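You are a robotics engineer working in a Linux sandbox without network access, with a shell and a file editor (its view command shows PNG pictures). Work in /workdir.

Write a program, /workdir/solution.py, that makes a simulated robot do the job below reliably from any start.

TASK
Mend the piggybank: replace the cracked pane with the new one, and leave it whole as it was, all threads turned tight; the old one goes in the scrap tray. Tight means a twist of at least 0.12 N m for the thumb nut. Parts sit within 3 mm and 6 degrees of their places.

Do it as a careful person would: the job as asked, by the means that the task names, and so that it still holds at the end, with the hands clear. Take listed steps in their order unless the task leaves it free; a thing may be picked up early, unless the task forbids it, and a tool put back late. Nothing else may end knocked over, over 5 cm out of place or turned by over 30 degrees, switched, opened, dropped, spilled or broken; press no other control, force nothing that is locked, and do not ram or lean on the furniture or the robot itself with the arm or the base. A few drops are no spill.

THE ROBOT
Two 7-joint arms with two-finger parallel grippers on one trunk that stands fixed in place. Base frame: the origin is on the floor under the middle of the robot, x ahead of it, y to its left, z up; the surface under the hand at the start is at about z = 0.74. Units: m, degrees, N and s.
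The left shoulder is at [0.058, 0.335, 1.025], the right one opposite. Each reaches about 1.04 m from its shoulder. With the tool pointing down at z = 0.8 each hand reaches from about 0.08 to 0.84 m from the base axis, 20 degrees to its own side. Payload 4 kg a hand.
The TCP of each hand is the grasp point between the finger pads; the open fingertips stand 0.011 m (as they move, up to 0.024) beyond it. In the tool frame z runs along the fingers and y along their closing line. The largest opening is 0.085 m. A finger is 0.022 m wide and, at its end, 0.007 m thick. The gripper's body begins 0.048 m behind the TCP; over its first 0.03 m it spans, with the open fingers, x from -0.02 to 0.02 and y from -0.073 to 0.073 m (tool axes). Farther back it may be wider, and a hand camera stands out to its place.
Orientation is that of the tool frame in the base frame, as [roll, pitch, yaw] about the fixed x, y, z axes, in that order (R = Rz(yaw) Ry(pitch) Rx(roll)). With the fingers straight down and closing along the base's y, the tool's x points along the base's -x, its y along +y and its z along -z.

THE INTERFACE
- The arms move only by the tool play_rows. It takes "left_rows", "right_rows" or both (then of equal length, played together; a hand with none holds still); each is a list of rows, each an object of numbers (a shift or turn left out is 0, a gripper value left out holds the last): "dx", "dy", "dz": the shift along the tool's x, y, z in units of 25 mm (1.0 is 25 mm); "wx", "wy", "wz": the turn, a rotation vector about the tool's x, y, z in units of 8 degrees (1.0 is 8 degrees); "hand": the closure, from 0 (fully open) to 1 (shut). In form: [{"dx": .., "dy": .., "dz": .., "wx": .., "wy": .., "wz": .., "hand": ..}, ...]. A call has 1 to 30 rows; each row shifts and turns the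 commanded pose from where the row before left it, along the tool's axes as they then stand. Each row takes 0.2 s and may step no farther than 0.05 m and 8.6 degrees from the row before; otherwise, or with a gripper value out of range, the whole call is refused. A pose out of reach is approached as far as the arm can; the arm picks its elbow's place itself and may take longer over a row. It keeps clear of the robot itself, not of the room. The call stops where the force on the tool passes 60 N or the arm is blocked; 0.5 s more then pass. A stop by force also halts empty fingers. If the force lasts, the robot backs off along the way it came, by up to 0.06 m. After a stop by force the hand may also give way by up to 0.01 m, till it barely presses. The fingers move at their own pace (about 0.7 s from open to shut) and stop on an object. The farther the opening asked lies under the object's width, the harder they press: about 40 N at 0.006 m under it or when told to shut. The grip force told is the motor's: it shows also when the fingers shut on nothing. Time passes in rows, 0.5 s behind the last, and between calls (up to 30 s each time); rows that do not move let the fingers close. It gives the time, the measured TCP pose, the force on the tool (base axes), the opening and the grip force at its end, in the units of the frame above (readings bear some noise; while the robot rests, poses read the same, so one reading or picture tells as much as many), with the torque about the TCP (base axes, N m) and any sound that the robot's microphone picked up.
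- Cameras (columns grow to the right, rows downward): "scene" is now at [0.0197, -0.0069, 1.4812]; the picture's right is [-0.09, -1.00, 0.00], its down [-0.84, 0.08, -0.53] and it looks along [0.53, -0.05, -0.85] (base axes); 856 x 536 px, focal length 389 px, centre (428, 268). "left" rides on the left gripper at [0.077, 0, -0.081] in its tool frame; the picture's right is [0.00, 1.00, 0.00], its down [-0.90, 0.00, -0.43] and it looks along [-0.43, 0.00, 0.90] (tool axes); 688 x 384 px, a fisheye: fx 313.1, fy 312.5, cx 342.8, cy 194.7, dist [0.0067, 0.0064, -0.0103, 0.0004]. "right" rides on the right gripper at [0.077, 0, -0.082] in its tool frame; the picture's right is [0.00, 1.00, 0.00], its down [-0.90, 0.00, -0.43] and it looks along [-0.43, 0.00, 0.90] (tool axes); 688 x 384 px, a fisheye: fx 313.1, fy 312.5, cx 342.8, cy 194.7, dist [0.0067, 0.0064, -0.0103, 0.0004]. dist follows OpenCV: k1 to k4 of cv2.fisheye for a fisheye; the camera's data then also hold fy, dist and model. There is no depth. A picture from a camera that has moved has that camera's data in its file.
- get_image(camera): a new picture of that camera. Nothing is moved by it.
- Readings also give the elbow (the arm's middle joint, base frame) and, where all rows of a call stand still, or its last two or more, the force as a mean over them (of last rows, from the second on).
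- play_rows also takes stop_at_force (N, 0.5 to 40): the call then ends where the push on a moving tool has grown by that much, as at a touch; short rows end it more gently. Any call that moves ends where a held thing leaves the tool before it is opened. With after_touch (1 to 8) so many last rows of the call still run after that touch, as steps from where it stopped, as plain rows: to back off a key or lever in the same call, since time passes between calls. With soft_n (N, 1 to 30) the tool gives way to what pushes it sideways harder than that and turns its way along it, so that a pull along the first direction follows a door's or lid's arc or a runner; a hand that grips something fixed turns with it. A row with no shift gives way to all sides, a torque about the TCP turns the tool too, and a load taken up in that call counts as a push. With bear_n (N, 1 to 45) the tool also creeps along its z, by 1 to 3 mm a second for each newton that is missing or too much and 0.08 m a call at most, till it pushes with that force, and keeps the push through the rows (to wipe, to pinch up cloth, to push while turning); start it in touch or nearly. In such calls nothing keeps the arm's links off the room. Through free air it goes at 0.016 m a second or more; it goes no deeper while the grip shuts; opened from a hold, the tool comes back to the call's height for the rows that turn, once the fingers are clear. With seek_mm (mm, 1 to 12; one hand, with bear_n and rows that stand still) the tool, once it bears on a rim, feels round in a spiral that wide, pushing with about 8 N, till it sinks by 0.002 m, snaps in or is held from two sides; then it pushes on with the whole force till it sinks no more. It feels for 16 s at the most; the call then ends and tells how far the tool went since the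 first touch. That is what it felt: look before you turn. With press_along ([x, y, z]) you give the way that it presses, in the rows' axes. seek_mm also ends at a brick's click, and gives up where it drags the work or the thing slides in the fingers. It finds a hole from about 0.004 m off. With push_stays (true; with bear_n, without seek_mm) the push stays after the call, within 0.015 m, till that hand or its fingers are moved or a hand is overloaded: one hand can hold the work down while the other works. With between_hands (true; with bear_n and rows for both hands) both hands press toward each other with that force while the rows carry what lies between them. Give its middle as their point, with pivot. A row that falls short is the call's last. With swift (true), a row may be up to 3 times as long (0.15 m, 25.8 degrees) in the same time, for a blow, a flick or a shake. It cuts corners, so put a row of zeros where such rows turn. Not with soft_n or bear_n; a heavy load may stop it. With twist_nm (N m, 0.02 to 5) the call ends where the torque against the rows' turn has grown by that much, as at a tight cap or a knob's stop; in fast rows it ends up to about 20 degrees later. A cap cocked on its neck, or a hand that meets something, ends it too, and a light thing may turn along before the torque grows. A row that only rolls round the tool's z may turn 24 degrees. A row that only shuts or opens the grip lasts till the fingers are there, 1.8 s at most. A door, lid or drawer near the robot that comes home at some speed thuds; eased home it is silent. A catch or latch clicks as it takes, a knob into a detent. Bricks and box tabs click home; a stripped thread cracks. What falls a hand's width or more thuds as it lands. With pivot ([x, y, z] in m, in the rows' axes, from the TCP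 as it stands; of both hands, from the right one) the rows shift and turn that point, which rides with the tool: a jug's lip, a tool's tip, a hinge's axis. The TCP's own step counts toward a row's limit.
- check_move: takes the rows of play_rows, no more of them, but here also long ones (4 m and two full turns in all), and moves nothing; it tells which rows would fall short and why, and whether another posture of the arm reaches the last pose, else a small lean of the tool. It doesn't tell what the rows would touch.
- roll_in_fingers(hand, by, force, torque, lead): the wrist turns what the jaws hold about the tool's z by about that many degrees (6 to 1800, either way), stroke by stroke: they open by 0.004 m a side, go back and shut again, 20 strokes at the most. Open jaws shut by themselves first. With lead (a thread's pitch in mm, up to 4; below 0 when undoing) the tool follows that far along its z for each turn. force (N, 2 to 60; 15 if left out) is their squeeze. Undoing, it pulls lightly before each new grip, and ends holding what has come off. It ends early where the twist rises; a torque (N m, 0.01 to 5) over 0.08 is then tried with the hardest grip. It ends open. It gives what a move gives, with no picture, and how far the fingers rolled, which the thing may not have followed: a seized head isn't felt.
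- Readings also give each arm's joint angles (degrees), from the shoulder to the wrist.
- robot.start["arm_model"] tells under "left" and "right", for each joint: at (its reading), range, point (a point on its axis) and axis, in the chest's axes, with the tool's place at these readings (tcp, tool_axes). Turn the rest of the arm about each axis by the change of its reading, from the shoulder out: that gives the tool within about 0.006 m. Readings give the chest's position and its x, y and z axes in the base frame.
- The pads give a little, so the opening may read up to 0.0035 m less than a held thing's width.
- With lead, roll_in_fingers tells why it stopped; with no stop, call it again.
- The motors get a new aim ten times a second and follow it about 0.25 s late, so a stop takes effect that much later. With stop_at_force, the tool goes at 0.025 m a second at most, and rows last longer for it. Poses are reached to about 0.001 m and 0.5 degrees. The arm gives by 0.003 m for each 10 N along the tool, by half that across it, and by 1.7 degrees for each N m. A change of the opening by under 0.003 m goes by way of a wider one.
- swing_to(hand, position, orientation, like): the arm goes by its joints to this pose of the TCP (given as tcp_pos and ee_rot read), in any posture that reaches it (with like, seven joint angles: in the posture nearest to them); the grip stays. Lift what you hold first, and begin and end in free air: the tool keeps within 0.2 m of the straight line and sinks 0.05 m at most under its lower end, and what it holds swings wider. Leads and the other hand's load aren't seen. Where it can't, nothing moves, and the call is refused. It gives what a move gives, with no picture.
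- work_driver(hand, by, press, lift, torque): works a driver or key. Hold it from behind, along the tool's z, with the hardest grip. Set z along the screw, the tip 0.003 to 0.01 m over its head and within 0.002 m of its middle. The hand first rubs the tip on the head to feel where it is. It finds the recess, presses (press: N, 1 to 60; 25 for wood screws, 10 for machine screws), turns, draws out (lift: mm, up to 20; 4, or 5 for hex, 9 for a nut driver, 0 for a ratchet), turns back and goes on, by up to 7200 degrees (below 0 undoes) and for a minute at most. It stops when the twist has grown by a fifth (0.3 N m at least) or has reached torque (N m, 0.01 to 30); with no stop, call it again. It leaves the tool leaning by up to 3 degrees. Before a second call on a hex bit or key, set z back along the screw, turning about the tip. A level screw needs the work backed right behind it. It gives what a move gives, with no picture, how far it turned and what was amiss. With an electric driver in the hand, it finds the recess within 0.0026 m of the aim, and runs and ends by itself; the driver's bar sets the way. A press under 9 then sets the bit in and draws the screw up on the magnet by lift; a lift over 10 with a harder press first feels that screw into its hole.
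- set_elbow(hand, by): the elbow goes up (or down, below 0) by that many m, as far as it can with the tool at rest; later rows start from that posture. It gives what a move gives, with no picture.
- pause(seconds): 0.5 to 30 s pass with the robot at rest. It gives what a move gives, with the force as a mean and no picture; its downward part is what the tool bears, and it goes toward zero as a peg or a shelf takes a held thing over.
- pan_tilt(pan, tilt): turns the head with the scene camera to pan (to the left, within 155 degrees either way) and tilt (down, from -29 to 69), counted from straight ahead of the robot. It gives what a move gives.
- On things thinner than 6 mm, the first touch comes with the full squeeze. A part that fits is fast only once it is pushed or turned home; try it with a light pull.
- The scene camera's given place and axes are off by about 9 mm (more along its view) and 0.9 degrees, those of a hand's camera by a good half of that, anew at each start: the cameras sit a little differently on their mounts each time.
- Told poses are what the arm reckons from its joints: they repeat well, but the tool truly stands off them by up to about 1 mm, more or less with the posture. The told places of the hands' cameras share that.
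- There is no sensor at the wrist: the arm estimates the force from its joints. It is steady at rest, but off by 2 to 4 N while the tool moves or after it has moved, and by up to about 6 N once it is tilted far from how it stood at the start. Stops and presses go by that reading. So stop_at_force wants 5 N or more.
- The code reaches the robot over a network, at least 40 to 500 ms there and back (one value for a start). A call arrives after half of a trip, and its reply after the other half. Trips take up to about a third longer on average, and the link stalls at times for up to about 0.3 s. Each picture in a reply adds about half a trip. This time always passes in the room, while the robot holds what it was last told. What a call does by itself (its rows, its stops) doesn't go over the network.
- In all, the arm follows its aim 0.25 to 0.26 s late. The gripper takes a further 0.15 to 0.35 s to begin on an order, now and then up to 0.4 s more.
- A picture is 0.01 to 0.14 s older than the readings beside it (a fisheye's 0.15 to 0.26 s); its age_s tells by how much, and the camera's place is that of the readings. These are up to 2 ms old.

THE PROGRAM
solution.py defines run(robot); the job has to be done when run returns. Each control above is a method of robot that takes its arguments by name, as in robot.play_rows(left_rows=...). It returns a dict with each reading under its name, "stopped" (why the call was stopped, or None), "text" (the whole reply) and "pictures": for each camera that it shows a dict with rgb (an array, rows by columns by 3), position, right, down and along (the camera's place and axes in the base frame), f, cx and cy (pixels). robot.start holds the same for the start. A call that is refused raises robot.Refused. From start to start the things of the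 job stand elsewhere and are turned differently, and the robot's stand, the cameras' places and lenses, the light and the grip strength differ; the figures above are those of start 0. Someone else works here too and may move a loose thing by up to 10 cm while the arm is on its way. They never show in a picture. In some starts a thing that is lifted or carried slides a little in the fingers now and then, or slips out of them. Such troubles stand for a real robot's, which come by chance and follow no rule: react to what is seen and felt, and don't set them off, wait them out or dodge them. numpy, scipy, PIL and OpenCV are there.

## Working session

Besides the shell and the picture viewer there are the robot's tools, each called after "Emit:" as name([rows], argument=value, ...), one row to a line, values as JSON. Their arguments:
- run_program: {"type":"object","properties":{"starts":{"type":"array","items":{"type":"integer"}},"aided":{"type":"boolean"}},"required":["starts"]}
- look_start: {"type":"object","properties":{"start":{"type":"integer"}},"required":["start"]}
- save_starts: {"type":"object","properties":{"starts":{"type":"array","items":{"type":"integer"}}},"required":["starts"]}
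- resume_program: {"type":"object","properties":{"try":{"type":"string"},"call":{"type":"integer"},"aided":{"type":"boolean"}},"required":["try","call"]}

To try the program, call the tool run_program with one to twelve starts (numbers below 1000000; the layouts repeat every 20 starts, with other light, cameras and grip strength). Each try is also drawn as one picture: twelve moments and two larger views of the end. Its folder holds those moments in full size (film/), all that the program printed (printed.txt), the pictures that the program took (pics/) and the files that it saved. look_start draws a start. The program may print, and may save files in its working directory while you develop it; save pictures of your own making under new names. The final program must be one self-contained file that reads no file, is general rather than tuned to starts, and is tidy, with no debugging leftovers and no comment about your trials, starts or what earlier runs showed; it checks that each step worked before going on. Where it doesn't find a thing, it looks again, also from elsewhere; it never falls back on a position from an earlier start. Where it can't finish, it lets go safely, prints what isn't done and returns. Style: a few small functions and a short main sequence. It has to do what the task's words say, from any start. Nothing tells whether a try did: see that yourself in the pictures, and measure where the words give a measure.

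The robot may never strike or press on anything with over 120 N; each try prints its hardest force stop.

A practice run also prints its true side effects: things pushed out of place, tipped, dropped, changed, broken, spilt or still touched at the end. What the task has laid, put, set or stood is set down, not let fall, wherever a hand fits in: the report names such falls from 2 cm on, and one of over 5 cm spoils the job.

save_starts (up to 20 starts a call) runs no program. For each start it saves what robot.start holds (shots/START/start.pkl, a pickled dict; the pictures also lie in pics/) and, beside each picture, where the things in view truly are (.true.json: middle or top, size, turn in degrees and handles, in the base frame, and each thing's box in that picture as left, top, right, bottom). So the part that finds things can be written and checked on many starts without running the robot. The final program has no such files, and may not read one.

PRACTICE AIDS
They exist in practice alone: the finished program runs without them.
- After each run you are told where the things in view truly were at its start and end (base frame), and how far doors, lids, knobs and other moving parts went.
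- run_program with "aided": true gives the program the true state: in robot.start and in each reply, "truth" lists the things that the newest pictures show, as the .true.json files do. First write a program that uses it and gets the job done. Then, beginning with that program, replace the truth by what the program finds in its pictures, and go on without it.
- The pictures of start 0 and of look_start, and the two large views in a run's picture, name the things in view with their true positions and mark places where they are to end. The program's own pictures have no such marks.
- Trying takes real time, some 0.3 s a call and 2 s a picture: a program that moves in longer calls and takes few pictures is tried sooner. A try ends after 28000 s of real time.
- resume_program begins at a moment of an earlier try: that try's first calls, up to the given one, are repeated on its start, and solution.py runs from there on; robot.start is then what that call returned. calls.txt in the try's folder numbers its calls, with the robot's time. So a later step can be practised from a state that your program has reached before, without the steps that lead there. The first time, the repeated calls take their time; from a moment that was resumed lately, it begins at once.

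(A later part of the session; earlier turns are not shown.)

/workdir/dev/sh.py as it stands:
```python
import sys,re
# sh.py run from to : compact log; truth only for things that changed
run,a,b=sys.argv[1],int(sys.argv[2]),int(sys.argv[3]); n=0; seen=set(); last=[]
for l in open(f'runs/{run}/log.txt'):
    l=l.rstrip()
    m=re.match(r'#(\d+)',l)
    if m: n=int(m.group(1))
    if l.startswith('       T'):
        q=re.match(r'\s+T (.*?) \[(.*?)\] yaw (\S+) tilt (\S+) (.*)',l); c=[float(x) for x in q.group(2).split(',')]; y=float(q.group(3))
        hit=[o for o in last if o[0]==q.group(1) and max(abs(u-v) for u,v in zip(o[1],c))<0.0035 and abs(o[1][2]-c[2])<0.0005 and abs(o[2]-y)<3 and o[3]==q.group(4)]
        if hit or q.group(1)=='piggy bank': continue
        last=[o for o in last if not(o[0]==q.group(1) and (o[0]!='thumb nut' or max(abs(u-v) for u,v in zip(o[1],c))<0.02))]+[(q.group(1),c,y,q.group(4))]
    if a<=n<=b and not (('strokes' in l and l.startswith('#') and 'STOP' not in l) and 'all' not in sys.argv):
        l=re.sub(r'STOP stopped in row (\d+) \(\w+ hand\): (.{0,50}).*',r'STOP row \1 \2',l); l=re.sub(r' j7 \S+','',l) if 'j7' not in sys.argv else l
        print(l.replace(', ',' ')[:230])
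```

```bash
cd /workdir; python3 dev/sh.py 015_start2 586 645 | sed 's/attempt.gather_nuts.retrieve_nut.//' | grep -v "rest.move\|locate.hover\|look_down.hover" | cut -c1-230; python3 dev/pics.py 2 1.0 015_start2:137,138,147,150
```

```text
#586 attempt.fit_nut.pick.grasp.feel  {'stop_at_force': 6} t=1367.1 l [0.3773 0.0473 0.7683] [179.9 0.2 -179.9] F [0.5 0.2 2.9] Tz 0.11 gap 0.0363 0.1
#587 attempt.fit_nut.pick.grasp   t=1368.3 l [0.3772 0.0474 0.768] [179.9 0.2 -179.9] F [0.54 0.3 2.72] Tz 0.14 gap 0.0185 35.5
#588 attempt.fit_nut.hover.lift.move   t=1370.1 l [0.3775 0.0473 0.8504] [179.9 0.2 -179.8] F [1.3 0.5 1.1] Tz 0.11 gap 0.0185 35.9
** DROP fit_nut at 0.209 of 0.212
#589 attempt.fit_nut.hover   t=1377.3 l [0.5896 0.0384 0.8499] [179.7 0.1 -14.9] F [2.11 1.39 0.74] Tz 0.2 gap 0.0 28.8
!! FAILED attempt.fit_nut.hover.read a part has slipped out of the left hand
#590 attempt.let_go pause {'seconds': 0.5} t=1378.4 r [0.4198 -0.42 1.0498] [-180.0 0.1 180.0] F [0.07 0.17 0.35] Tz 0.12 gap 0.0851 0.1
#591 attempt.let_go.release   t=1379.8 l [0.5896 0.0384 0.8499] [179.7 0.1 -14.9] F [2.34 1.4 0.42] Tz 0.2 gap 0.036 0.1
#592 attempt.let_go pause {'seconds': 0.5} t=1380.9 r [0.4198 -0.4201 1.0498] [-180.0 0.1 180.0] F [-0.03 -0.35 0.81] Tz 0.14 gap 0.0851 0.1
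#594 stray_nut.sightings.views.look_down.look PIC 133 left
       T thumb nut [0.589 0.037 0.801] yaw -84.0 tilt 0 [0.794 0.809]
    > nuts => ([0.3300 0.0092] [0.3423 -0.0555] [0.6507 0.0448])
#596 stray_nut.locate.look PIC 134 left
#598 stray_nut.locate.look PIC 135 left
    > find_anyhow (View View) [0.6507 0.0448] (NUT part0 part15 part30 part45 part60) 0.0400 ([0.5496 -0.0009 0.7850] [0.4476 -0.2935 0.7440] [0.3288 0.0090 0.7400] [0.3417 -0.0576 0.7400] [0.3924 0.0003 0.7400]) => (0.2372 ([0.62
#600 stray_nut.sightings.views.look_down.look PIC 136 left
    > nuts => ([0.6121 0.0440] [0.7545 0.1213] [0.7597 -0.0574] [0.7709 -0.1071] [0.8308 0.1283] [0.8471 -0.0637])
#602 stray_nut.locate.look PIC 137 left
#604 stray_nut.locate.look PIC 138 left
    > find_anyhow (View View) [0.6121 0.0440] (NUT part0 part15 part30 part45 part60) 0.0400 ([0.5496 -0.0009 0.7850] [0.4476 -0.2935 0.7440] [0.3288 0.0090 0.7400] [0.3417 -0.0576 0.7400] [0.3924 0.0003 0.7400]) => (0.6790 ([0.58
#605 bare_place.hover.move   t=1411.7 l [0.3612 -0.0002 0.9212] [179.9 0.0 179.8] F [2.4 -1.0 0.9] Tz 0.13 gap 0.0851 0.1
#606 bare_place.look PIC 139 left
    > bare_place left [0.3314 0.0007] 0.0600 0.9200 => [0.3160 0.0780]
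#607 pick_stray.pick.hover.move   t=1417.0 l [0.5879 0.0388 0.8492] [179.9 0.2 -29.7] F [0.2 0.8 1.9] Tz 0.08 gap 0.036 0.2
#608 pick_stray.pick.grasp.feel  {'stop_at_force': 6} t=1418.8 l [0.5885 0.0383 0.822] [179.9 0.2 -29.8] F [1.5 0.1 1.4] Tz 0.2 gap 0.036 0.0
#609 pick_stray.pick.grasp   t=1420.0 l [0.5883 0.0386 0.8221] [179.9 0.2 -29.7] F [1.57 -0.58 1.25] Tz 0.15 gap 0.0195 36.2
#610 lower.hover.lift.move   t=1421.2 l [0.589 0.0383 0.8501] [179.9 0.1 -29.7] F [2.0 1.7 1.2] Tz 0.09 gap 0.0 27.7
!! FAILED lower.hover.lift.move.read a part has slipped out of the left hand
#611 attempt.let_go pause {'seconds': 0.5} t=1422.3 r [0.4198 -0.42 1.0498] [-180.0 0.1 180.0] F [0.49 -0.5 -0.02] Tz -0.1 gap 0.0851 0.1
#612 attempt.let_go.release   t=1423.7 l [0.5885 0.0385 0.8497] [179.9 0.2 -29.7] F [1.8 1.35 1.48] Tz 0.12 gap 0.036 0.2
#613 attempt.let_go pause {'seconds': 0.5} t=1424.8 r [0.4198 -0.42 1.0498] [-180.0 0.1 180.0] F [-0.45 -0.48 1.02] Tz -0.08 gap 0.0851 0.0
#615 stray_nut.sightings.views.look_down.look PIC 140 left
    > nuts => ([0.3296 0.0093] [0.3424 -0.0553] [0.6499 0.0481] [0.6380 -0.0810])
#618 stray_nut.locate.look PIC 141 right
#620 stray_nut.locate.look PIC 142 right
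    > find_anyhow (View View) [0.6380 -0.0810] (NUT part0 part15 part30 part45 part60) 0.0400 ([0.5496 -0.0009 0.7850] [0.4476 -0.2935 0.7440] [0.3288 0.0090 0.7400] [0.3417 -0.0576 0.7400] [0.3924 0.0003 0.7400]) => (0.3175 ([0.6
#624 stray_nut.locate.look PIC 143 left
#626 stray_nut.locate.look PIC 144 left
    > find_anyhow (View View) [0.6499 0.0481] (NUT part0 part15 part30 part45 part60) 0.0400 ([0.5496 -0.0009 0.7850] [0.4476 -0.2935 0.7440] [0.3288 0.0090 0.7400] [0.3417 -0.0576 0.7400] [0.3924 0.0003 0.7400]) => (0.2344 ([0.66
#628 stray_nut.sightings.views.look_down.look PIC 145 left
    > nuts => ([0.6116 0.0467] [0.7553 0.1209] [0.7600 -0.0580] [0.7709 -0.1073] [0.8314 0.1275] [0.8467 -0.0641])
#630 stray_nut.locate.look PIC 146 left
#632 stray_nut.locate.look PIC 147 left
    > find_anyhow (View View) [0.6116 0.0467] (NUT part0 part15 part30 part45 part60) 0.0400 ([0.5496 -0.0009 0.7850] [0.4476 -0.2935 0.7440] [0.3288 0.0090 0.7400] [0.3417 -0.0576 0.7400] [0.3924 0.0003 0.7400]) => (0.6835 ([0.58
#633 bare_place.hover.move   t=1475.0 l [0.3611 0.0016 0.9194] [-179.9 0.0 -180.0] F [0.8 1.1 1.9] Tz 0.11 gap 0.0851 0.0
#634 bare_place.look PIC 148 left
    > bare_place left [0.3314 0.0007] 0.0600 0.9200 => [0.3160 0.0780]
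#635 pick_stray.pick.hover.move   t=1480.3 l [0.5881 0.0401 0.8508] [180.0 0.2 -30.0] F [1.1 3.1 0.2] Tz 0.15 gap 0.0356 0.0
#636 pick_stray.pick.grasp.feel  {'stop_at_force': 6} t=1482.1 l [0.5885 0.0402 0.8227] [-179.9 0.2 -30.1] F [1.7 1.2 3.0] Tz 0.07 gap 0.0356 0.1
#637 pick_stray.pick.grasp   t=1483.5 l [0.588 0.04 0.8232] [-179.7 -0.2 -30.1] F [1.73 1.44 2.32] Tz 0.12 gap 0.0195 35.3
#638 lower.hover.lift.move   t=1484.7 l [0.5882 0.0401 0.8505] [-179.6 -0.3 -30.1] F [0.5 1.3 -2.9] Tz 0.06 gap 0.0188 35.4
#639 lower.hover.move   t=1486.5 l [0.4722 0.0552 0.8516] [-179.0 -1.0 -55.9] F [1.9 0.6 1.0] Tz 0.09 gap 0.0 29.2 STOP row 6 the held thing left the tool; the commanded pose i
!! FAILED lower.hover.move.read a part has slipped out of the left hand
#640 attempt.let_go pause {'seconds': 0.5} t=1487.6 r [0.4204 -0.4198 1.05] [-180.0 0.1 180.0] F [0.12 -0.9 0.08] Tz 0.05 gap 0.0851 0.1
#641 attempt.let_go.release   t=1489.0 l [0.4726 0.0556 0.8514] [-179.0 -0.9 -55.8] F [0.86 1.27 0.53] Tz 0.11 gap 0.036 0.1
#642 attempt.let_go pause {'seconds': 0.5} t=1490.1 r [0.4204 -0.4198 1.0501] [-180.0 0.1 180.0] F [0.17 -0.16 0.4] Tz 0.05 gap 0.0851 0.0
#644 stray_nut.sightings.views.look_down.look.move   t=1495.3 l [0.3711 0.016 0.9407] [-179.8 0.0 -180.0] F [1.0 1.0 1.0] Tz 0.1 gap 0.0851 0.0
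#645 stray_nut.sightings.views.look_down.look PIC 149 left
       T new pane [0.543 -0.004 0.81] yaw -103.0 tilt 11 [0.783 0.838]
       T thumb nut [0.569 0.01 0.807] yaw 118.0 tilt 11 [0.798 0.817]
    > nuts => ([0.3298 0.0102] [0.3425 -0.0550] [0.6346 0.0099] [0.6360 -0.0720])
```

View /workdir/view/m.png

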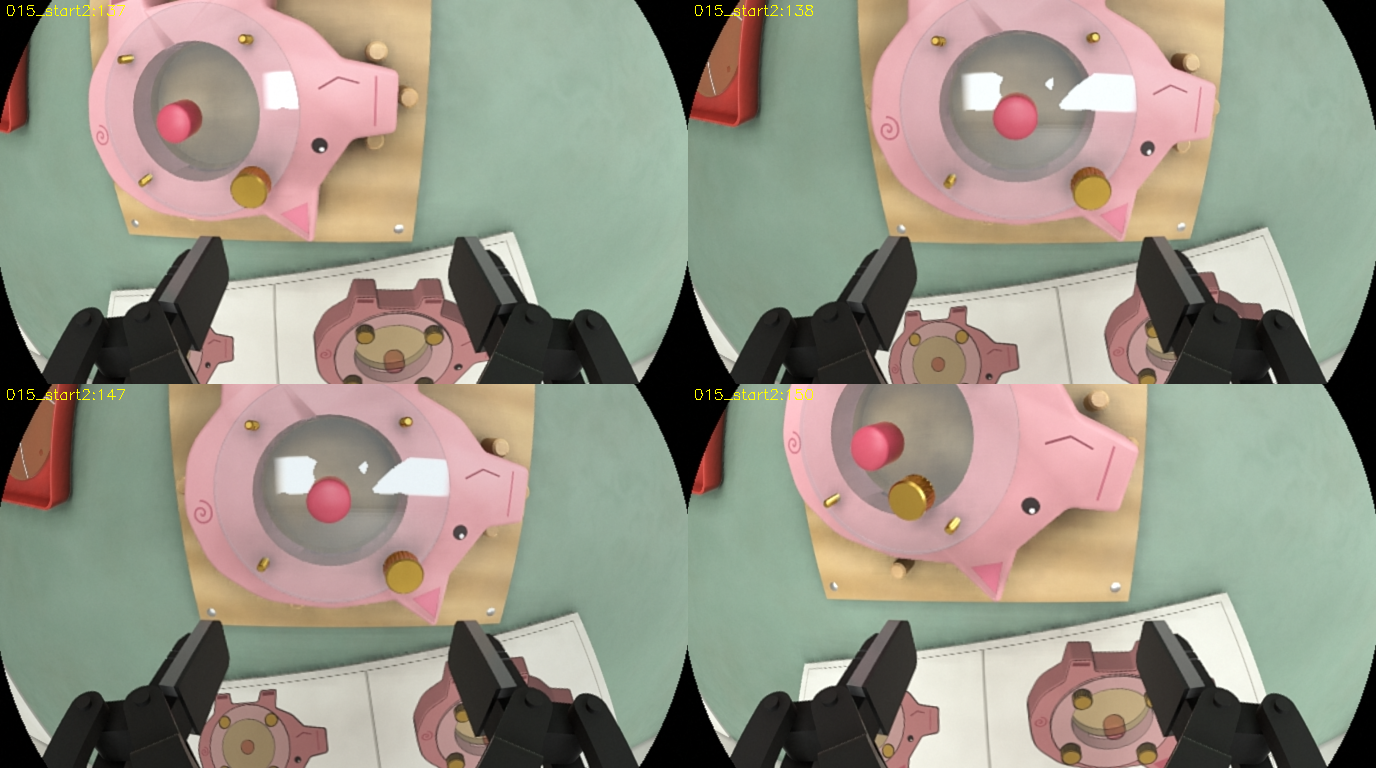

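```bash
cd /workdir && cat dev/build.sh && cat src/a_vision.py
```

```text
#!/bin/bash
# build.sh [final | extra files...]
cd /workdir
if [ "$1" = final ]; then cat src/a_*.py src/b_*.py src/c_*.py > solution.py
else cat src/a_*.py src/b_*.py src/c_*.py "$@" dev/log.py > solution.py; fi
python3 -c "import ast;ast.parse(open('solution.py').read())" && wc -l solution.py
"""Mend the piggy bank: undo the four thumb nuts, scrap the cracked pane, fit the new one and
turn the nuts tight again.

Lengths are in m, in the base frame; yaws are in degrees, the angles of rings in radians.
"""
from collections import namedtuple

import cv2
import numpy as np
from scipy.optimize import least_squares
from scipy.spatial import ConvexHull
from scipy.spatial.transform import Rotation

TABLE = 0.74
TRAY_FLOOR, TRAY_RIM, TRAY_SIDE = TABLE + 0.004, TABLE + 0.028, 0.165
SEAT = TABLE + 0.045            # the pig's side, on which the pane rests
PANE_TOP = SEAT + 0.004
THREAD_START = SEAT + 0.0088    # the foot of a nut that rests on the point of its stud
STUD_TIP = SEAT + 0.012
STUD_CIRCLE = 0.054
PITCH = 0.0008
UP = np.array([0.0, 0.0, 1.0])


class Failed(Exception):
    """A step did not work."""


def require(condition, trouble):
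    if not condition:
        raise Failed(trouble)


def at(place, z):
    return np.array([place[0], place[1], z])


def apart(a, b):
    return float(np.hypot(a[0] - b[0], a[1] - b[1]))


def bearing(a, b):
    return np.degrees(np.arctan2(b[1] - a[1], b[0] - a[0]))


def nearest(places, to, trouble):
    require(places, trouble)
    return min(places, key=lambda place: apart(place, to))


# ---------------------------------------------------------------- seeing

def cylinder(radius, low, high):
    around = np.linspace(0, 2 * np.pi, 36, endpoint=False)
    return np.array([[radius * np.cos(a), radius * np.sin(a), z] for z in (low, high) for a in around])


def lying_nut(yaw):
    """A nut on its side, which a hand of that yaw grips across its diameter."""
    points = np.r_[cylinder(0.01, -0.005, 0.005), cylinder(0.007, -0.009, 0.006)]
    return Part(Rotation.from_euler('yz', [90, yaw], degrees=True).apply(points) + 0.01 * UP, yaw=yaw)


def leaning_knob(yaw):
    """The knob of a pane that has fallen aslant on something."""
    points = Rotation.from_euler('yz', [20, yaw], degrees=True).apply(cylinder(0.0098, -0.009, 0.009))
    return Part(points + 0.0143 * UP, shade=0.1, edge=0.025)


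# A thing to look for: its corners relative to its foot, how much brightness counts beside colour
# at its outline, and the change per mm (as a logarithm) that makes an edge.
Part = namedtuple('Part', 'points shade edge yaw', defaults=(0.3, 0.06, None))
NUT = Part(cylinder(0.01, 0.0038, 0.0143))
NUT_POSES = [NUT] + [lying_nut(yaw) for yaw in range(0, 360, 15)]
BORE = Part(cylinder(0.0025, 0.015, 0.015), shade=1.0, edge=0.2)
STUD = Part(cylinder(0.0024, 0.0003, 0.0113), shade=0.2)
KNOB = Part(cylinder(0.0098, 0.0053, 0.0233), edge=0.05)
KNOB_POSES = [KNOB] + [leaning_knob(yaw) for yaw in range(0, 360, 60)]
HOLE = Part(cylinder(0.003, 0.003, 0.003), shade=1.0, edge=0.03)


class Ring(namedtuple('Ring', 'centre angle')):
    """Four places on the stud circle: of the studs, of their nuts or of a pane's holes."""

    def place(self, k, z):
        a = self.angle + k * np.pi / 2
        return at(self.centre, z) + STUD_CIRCLE * np.array([np.cos(a), np.sin(a), 0])

    @staticmethod
    def through(places):
        """The ring that best fits two or more places, given by their numbers."""
        seen = np.array([complex(*p[:2]) for p in places.values()])
        model = STUD_CIRCLE * 1j ** np.array(list(places))
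        angle = np.angle(np.vdot(model - model.mean(), seen - seen.mean()))
        centre = seen.mean() - model.mean() * np.exp(1j * angle)
        return Ring(np.array([centre.real, centre.imag]), angle)


class View:
    """A picture with its camera, corrected by a shift and a turn of the camera on its mount."""

    def __init__(self, picture, mount=np.zeros(6)):
        told = np.column_stack([picture['right'], picture['down'], picture['along']])
        self.picture, self.rgb = picture, np.float32(picture['rgb'])
        self.eye = picture['position'] + told @ mount[:3]
        self.axes = told @ Rotation.from_rotvec(mount[3:]).as_matrix()

    def pixels(self, points):
        pic = self.picture
        x, y, z = np.moveaxis((points - self.eye) @ self.axes, -1, 0)
        if 'dist' in pic:
            off_axis = np.hypot(x, y) + 1e-9
            angle = np.arctan2(off_axis, z)
            scale = angle * np.polyval([*pic['dist'][::-1], 1], angle ** 2) / off_axis
        else:
            scale = 1 / np.maximum(z, 1e-3)
        return pic['cx'] + pic['f'] * x * scale, pic['cy'] + pic.get('fy', pic['f']) * y * scale

    def onto(self, points, z):
        """Where the points seem to lie on the level plane at z."""
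        rays = points - self.eye
        return (self.eye + rays * (z - self.eye[2]) / rays[..., 2:])[..., :2]

    def plan(self, centre, cells, cell):
        """The picture laid on the level plane through centre; rows run along x, columns along y."""
        u, v = self.pixels(centre + np.pad(grid(cells, cell), ((0, 0), (0, 0), (0, 1))))
        return cv2.remap(self.rgb, np.float32(u), np.float32(v), cv2.INTER_LINEAR)


def grid(cells, cell):
    steps = np.arange(-cells, cells + 1) * cell
    return np.stack(np.meshgrid(steps, steps, indexing='ij'), -1)


def doubled(direction):
    """Complex directions as pairs of numbers, in which opposite directions are the same."""
    return np.float32(np.stack([(direction ** 2).real, (direction ** 2).imag], -1))


def outline(corners, cell):
    """The normals along the hull of the corners, weighted to a sum of 1."""
    sides = ConvexHull(corners).equations
    outside = grid(int(np.abs(corners).max() / cell) + 5, cell) @ sides[:, :2].T + sides[:, 2]
    weight = np.exp(-0.5 * (outside.max(-1) / (1.5 * cell)) ** 2)
    return doubled(sides[outside.argmax(-1), :2] @ [1, 1j] * np.sqrt(weight / weight.sum()))


def match_map(view, foot, part, reach, cell):
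    """How well (up to 1) the picture's edges fit the part's outline, for each place round foot."""
    middle = foot + part.points[:, 2].mean() * UP
    normals = outline(view.onto(foot + part.points, middle[2]) - foot[:2], cell)
    plan = view.plan(middle, round(reach / cell) + len(normals) // 2, cell)
    colour = cv2.GaussianBlur(np.log(plan + 6), (0, 0), 0.0004 / cell)
    colour -= (1 - part.shade) * colour.mean(-1, keepdims=True)
    slope = np.stack(np.gradient(colour, cell * 1000, axis=(0, 1)), -1) @ [1, 1j]
    edges = doubled(slope).sum(2) / ((abs(slope) ** 2).sum(2, keepdims=True) + part.edge ** 2)
    return cv2.matchTemplate(np.float32(edges), normals, cv2.TM_CCORR)


def find(view, foot, part, reach, least=0.55, cell=0.0003):
    """Where the part's foot is, within reach of the given place and at its height; or None."""
    match = match_map(view, foot, part, reach, cell)
    i, j = np.unravel_index(match.argmax(), match.shape)
    if match[i, j] < least or min(i, j) == 0 or max(i, j) == len(match) - 1:
        return None
    between = [(a - c) / (2 * (a - 2 * b + c) - 1e-9) for a, b, c in (match[i - 1:i + 2, j], match[i, j - 1:j + 2])]
    return foot + at((np.add((i, j), between) - len(match) // 2) * cell, 0)


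def find_anyhow(views, guess, parts, reach, avoid, cell=0.0006):
    """The foot and the part that fit all views best, at any height, after the measure of their fit."""
    places = guess[:2] + grid(round(reach / cell), cell)
    allowed = np.all([np.linalg.norm(places - p[:2], axis=-1) > 0.012 for p in avoid], axis=0)
    best = 0, None
    for z in np.arange(TABLE, STUD_TIP + 0.005, 0.005):
        for part in parts:
            match = np.mean([match_map(view, at(guess, z), part, reach, cell) for view in views], axis=0) * allowed
            if match.max() > best[0]:
                best = match.max(), (at(places[np.unravel_index(match.argmax(), match.shape)], z), part)
    return best


def search_ring(view, foot, part, reach, cell=0.0006):
    """The best ring of four such parts, turned any way, with its centre within reach of foot."""
    match = match_map(view, foot, part, reach + STUD_CIRCLE + 2 * cell, cell)
    match = cv2.dilate(np.maximum(match, 0), np.ones((3, 3))) ** 2
    shifts = grid(round(reach / cell), cell)
    edge, best = (len(match) - len(shifts)) // 2, (-1, None)
    for angle in np.radians(np.arange(0, 90, 1.0)):
        corners = (np.rint(Ring((0, 0), angle).place(k, 0)[:2] / cell).astype(int) + edge for k in range(4))
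        total = sum(match[i:i + len(shifts), j:j + len(shifts)] for i, j in corners)
        if total.max() > best[0]:
            best = total.max(), Ring(foot[:2] + shifts[np.unravel_index(total.argmax(), total.shape)], angle)
    return best[1]


def find_each(view, ring, z, part, reach, numbers=range(4), **how):
    """The parts that show near the ring's places, by their numbers."""
    places = {k: find(view, ring.place(k, z), part, reach, **how) for k in numbers}
    return {k: p for k, p in places.items() if p is not None}


def find_ring(view, ring, z, part, count, numbers=range(4)):
    """The ring as at least so many parts near its places show it, without strays; or None."""
    places = find_each(view, ring, z, part, 0.005, numbers, least=0.45)
    while len(places) >= count:
        ring = Ring.through(places)
        miss = {k: apart(p, ring.place(k, 0)) for k, p in places.items()}
        if max(miss.values()) < 0.0012:
            return ring
        del places[max(miss, key=miss.get)]
    return None


def standing_nut(view, place):
    """Where a nut stands on the table near the place, with its bore downward; or None."""
    nut = find(view, at(place, TABLE), NUT, 0.008, least=0.65)
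    return nut if nut is not None and find(view, nut, BORE, 0.005) is None else None


def calibrate(pictures, ring):
    """The camera's error on its mount and the ring of nuts, from pictures of the four nuts."""
    level = PANE_TOP + NUT.points[:, 2].mean()
    guess = np.r_[np.zeros(6), ring.centre, ring.angle]

    def misses(x):
        views, ring = [View(p, x[:6]) for p in pictures], Ring(x[6:8], x[8])
        off = [views[i].onto(views[i].eye + views[i].axes @ ray, level) - ring.place(k, 0)[:2] for i, k, ray in sights]
        return np.r_[np.ravel(off) * 1000, x[:6] * 20]

    for reach, cell, least in ((0.02, 0.0006, 0.4), (0.004, 0.0003, 0.55), (0.002, 0.0003, 0.65)):
        views = [View(p, guess[:6]) for p in pictures]
        sights = [(i, k, (at(p, level) - view.eye) @ view.axes) for i, view in enumerate(views) for k, p in
                  find_each(view, Ring(guess[6:8], guess[8]), PANE_TOP, NUT, reach, least=least, cell=cell).items()]
        require(len(sights) >= 2 * len(pictures), 'the four nuts were not made out')
        guess = least_squares(misses, guess, loss='cauchy', f_scale=2000 * cell, x_scale=0.001).x
    require(misses(guess)[:-6].std() < 0.5, 'the pictures of the nuts do not agree')
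    return guess[:6], Ring(guess[6:8], guess[8])


class Overview:
    """The colours that a view shows on a level plane over the table, relative to the table's own."""

    def __init__(self, view, z, cell=0.002):
        centre, cells = np.array([0.5, 0, z]), round(0.6 / cell)
        rgb = cv2.GaussianBlur(view.plan(centre, cells, cell), (0, 0), 0.7)
        self.places, self.cell = centre[:2] + grid(cells, cell), cell
        (red, yellow), light = np.moveaxis(-np.diff(np.log(rgb + 6)), -1, 0), rgb.max(-1)
        green = (red < -0.05) & (light > 60)
        if not green.any():
            green = light >= 0
        self.red, self.yellow = red - np.median(red[green]), yellow - np.median(yellow[green])
        self.lit = light > 0.45 * np.median(light[green])

    def distance(self, place):
        return np.linalg.norm(self.places - place[:2], axis=-1)

    def blobs(self, mask, least, most):
        """The middles of the mask's patches with an area in that range."""
        _, _, stats, middles = cv2.connectedComponentsWithStats(np.uint8(mask & self.lit))
        return [self.places[0, 0] + m[::-1] * self.cell for s, m in zip(stats[1:], middles[1:])
                if least < s[cv2.CC_STAT_AREA] * self.cell ** 2 < most]

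    def pigs(self):
        """The middle of the pig's window: a yellowish disc with pink round it."""
        pink = (self.red > 0.35) & (self.red < 0.9) & (self.yellow < 0.05) & self.lit
        amber = (self.red > 0.2) & (self.yellow > 0.12) & self.lit
        distance = np.linalg.norm(grid(round(0.08 / self.cell), self.cell), axis=-1)
        cover = [cv2.filter2D(np.float32(mask), -1, np.float32(zone / zone.sum())) for mask, zone in
                 ((pink, (distance > 0.066) & (distance < 0.078)), (amber, distance < 0.062))]
        fit = cover[0] * cover[1]
        return [self.places[np.unravel_index(fit.argmax(), fit.shape)]] if fit.max() > 0.2 else []

    def trays(self):
        """The middle of the red square, whatever lies in it; a part of it may be hidden."""
        vote = np.float32(np.where(self.red > 0.7, 1, -1) * self.lit)
        points, best = grid(round(0.85 * TRAY_SIDE / self.cell), self.cell), (0.4, [])
        for angle in np.radians(np.arange(0, 90, 3.0)):
            c, s = np.cos(angle), np.sin(angle)
            out = np.abs(points @ [[c, -s], [s, c]]).max(-1) - TRAY_SIDE / 2
            shape = np.float32(np.where(abs(out) < 0.016, -np.sign(out), 0))
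            fit = cv2.filter2D(vote, -1, shape / np.abs(shape).sum(), borderType=cv2.BORDER_CONSTANT)
            if fit.max() > best[0]:
                best = fit.max(), [self.places[fit > fit.max() - 0.01].mean(0)]
        return best[1]

    def knobs(self):
        """Small crimson things that stand alone."""
        return [p for p in self.blobs((self.red > 0.7) & (self.yellow < 0.05), 1.5e-4, 1.5e-3)
                if np.mean(self.red[abs(self.distance(p) - 0.04) < 0.01] > 0.6) < 0.15]

    def nuts(self):
        """Nut-sized spots that are more yellow than what lies round them."""
        wide, narrow = (np.uint8(np.linalg.norm(grid(n, 1), axis=-1) < n + 0.5) for n in (8, 2))
        spots = cv2.morphologyEx(np.where(self.lit, self.yellow, 0), cv2.MORPH_TOPHAT, wide)
        return self.blobs(cv2.morphologyEx(spots, cv2.MORPH_OPEN, narrow) > 0.22, 1e-4, 1e-3)

    def bare(self, room):
        """The places with that much bare table round them; the clear pane is told by its knob."""
        table = self.lit & (np.abs(self.red) < 0.12) & (np.abs(self.yellow) < 0.12)
        for knob in self.knobs():
            table &= self.distance(knob) > 0.075
        return list(self.places[cv2.distanceTransform(np.uint8(table), cv2.DIST_L2, 5) * self.cell > room])
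```

```bash
cd /workdir && cat src/b_arm.py
```

```text
# ---------------------------------------------------------------- moving

CARRY = 0.85                            # height of the TCP at which what it holds clears the pig
NUT_GRIP, KNOB_GRIP = 0.0275, 0.033     # height of the TCP over the foot of the gripped part
AROUND, WIDE = 0.036, 0.085             # openings: to go round a nut or a knob, and to clear the view
POSTURE = [-62, 53, -110, 94, 50, 103, 137]


def tool(yaw, lean=0):
    """Fingers down at that yaw; a lean turns them about their closing line, the camera upward."""
    return Rotation.from_euler('yxz', [lean, 180, 180 + yaw], degrees=True)


def fingers(gap):
    return {'hand': 1 - gap / WIDE}


class Arm:
    """One hand and its camera. The hand is placed by its TCP, its yaw and its lean."""

    def __init__(self, robot, side):
        self.robot, self.side, self.outward = robot, side, 1 if side == 'left' else -1
        self.home = np.array([0.42, 0.42 * self.outward, 1.05])
        self.low_yaw, self.high_yaw = sorted((-15 * self.outward, 165 * self.outward))
        self.mount = np.zeros(6)    # the error of its camera
        self.aside = 0              # how far to the side it steps for a picture
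        self.studs = None           # the ring of studs, as this arm reckons places
        self.taken_at = None        # while it holds a part: the place and the yaw at which it took it
        self.aim, self.aim_turn = np.zeros(3), tool(0)
        self.read(robot.start, 1)

    def read(self, reply, trust):
        """Takes a reply's readings. The aim, from which rows go on, is drawn that far toward them."""
        self.place, self.gap = np.array(reply[f'{self.side}_tcp_pos']), reply[f'{self.side}_finger_gap']
        self.turn = Rotation.from_euler('xyz', reply[f'{self.side}_ee_rot'], degrees=True)
        self.aim = self.aim + trust * (self.place - self.aim)
        self.aim_turn *= Rotation.from_rotvec(trust * (self.aim_turn.inv() * self.turn).as_rotvec())
        rough = self.outward * (125 - reply[f'{self.side}_joint angles'][6])
        spin, _, self.lean = (tool(rough).inv() * self.aim_turn).as_euler('ZXY', degrees=True)
        self.yaw = rough - spin
        if self.taken_at and self.gap < 0.008:
            self.taken_at = None
            self.read(reply, 1)
            raise Failed(f'a part has slipped out of the {self.side} hand')
        return reply

    def path(self, place, yaw, lean, step):
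        """Rows that lead the aim there."""
        angle = np.hypot(yaw - self.yaw, lean - self.lean)
        count = int(max(np.linalg.norm(place - self.aim) / step, angle / 7.5)) + 1
        rows = []
        for *place, yaw, lean in np.linspace([*self.aim, self.yaw, self.lean], [*place, yaw, lean], count + 1)[1:]:
            shift = self.aim_turn.inv().apply(place - self.aim) / 0.025
            turn = (self.aim_turn.inv() * tool(yaw, lean)).as_rotvec(degrees=True) / 8
            rows.append(dict(zip(('dx', 'dy', 'dz', 'wx', 'wy', 'wz'), map(float, (*shift, *turn)))))
            self.aim, self.aim_turn = np.array(place), tool(yaw, lean)
        return rows

    def play(self, rows, trust=0.0, **how):
        """Plays the rows; tells why they were stopped, if they were."""
        for first in range(0, len(rows), 30):
            reply = self.robot.play_rows(**{f'{self.side}_rows': rows[first:first + 30]}, **how)
            self.read(reply, 1 if reply['stopped'] else trust * (first + 30 >= len(rows)))
            if reply['stopped']:
                return reply['stopped']
        return None

    def move(self, place, yaw=None, lean=0, step=0.03, gap=None):
        """Goes there through free air."""
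        yaw = self.yaw if yaw is None else yaw
        for _ in range(3):
            rows = self.path(place, yaw, lean, step) + [{}]
            rows[0].update({} if gap is None else fingers(gap))
            stopped = self.play(rows, trust=0.4)
            if not stopped and np.linalg.norm(self.place - place) < 0.003:
                return
            require(not stopped or 'left the tool' in stopped, f'the {self.side} arm was {stopped}')
        raise Failed(f'the {self.side} hand does not reach {np.round(place, 3)}')

    def lift(self, z=CARRY, step=0.02):
        if self.aim[2] < z - 0.002:
            self.move(at(self.aim, z), lean=self.lean, step=step)

    def hover(self, place, z=CARRY, yaw=None, gap=None):
        """Goes to that height over the place, by a way that passes over all things."""
        if apart(place, self.aim) > 0.02:
            self.lift()
            if z < CARRY:
                self.move(at(place, CARRY), yaw, gap=gap)
        self.move(at(place, z), yaw, gap=gap)

    def feel(self, place, step=0.002):
        """Goes slowly toward the place until something is in the way; tells whether it was."""
        return bool(self.play(self.path(place, self.yaw, self.lean, step), trust=0.4, stop_at_force=6))

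    def grasp(self, place):
        """Goes down to the place, or nearly, and grips the part there; tells whether the way was free."""
        if self.feel(place, step=0.005):
            self.lift(self.aim[2] + 0.003)
        if self.place[2] > place[2] + 0.009:
            self.lift()
            return False
        self.play([fingers(0)])
        self.take()
        return True

    def yaw_like(self, yaw):
        """That yaw or its opposite, whichever the wrist can take."""
        return self.low_yaw + (yaw - self.low_yaw) % 180

    def pick(self, place, yaw):
        """Grips the part from above, at another yaw if the fingers find no room."""
        for turn in (0, 90, 45, 135):
            self.hover(place, yaw=self.yaw_like(yaw + turn), gap=AROUND)
            if self.grasp(place):
                return
        raise Failed('the fingers find no room round a part')

    def take(self):
        require(0.012 < self.gap < 0.026, 'the fingers have not got hold of the part')
        self.taken_at = self.aim, self.yaw

    def lower(self, place, yaw=None):
        """Lowers what the hand holds till it rests on something; tells how far over the place that is."""
        self.hover(place, min(place[2] + 0.035, CARRY), yaw)
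        self.feel(place - 0.008 * UP)
        return self.place[2] - place[2]

    def release(self):
        self.taken_at = None
        self.play([fingers(AROUND)])

    def roll(self, **how):
        return self.read(self.robot.roll_in_fingers(hand=self.side, force=40, **how), 1)

    def look(self):
        if self.aside:
            self.move(self.aim + self.aim_turn.apply([0, self.aside, 0]))
        return View(self.robot.get_image(camera=self.side)['pictures'][self.side], self.mount)

    def let_go(self):
        """Puts back what the hand holds, opens it and takes it up."""
        self.read(self.robot.pause(seconds=0.5), 1)
        if self.taken_at:
            self.lower(*self.taken_at)
        if self.gap < 0.03:
            self.release()
        self.lift()

    def rest(self):
        """Goes up and aside, out of the way of the other hand and of the head's view."""
        if self.aim[2] < 0.9:
            self.lift()
            self.move(at(self.aim + 0.03 * (self.home - self.aim), 0.905))
        if np.linalg.norm(self.aim - self.home) > 0.01:
            self.move(self.home, 0, step=0.04)

    def limber(self):
        """Rests in the posture in which the wrist has room to turn."""
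        self.rest()
        pose = {'position': self.aim.tolist(), 'orientation': [180, 0, 180]}
        self.read(self.robot.swing_to(hand=self.side, like=POSTURE, **pose), 1)
```

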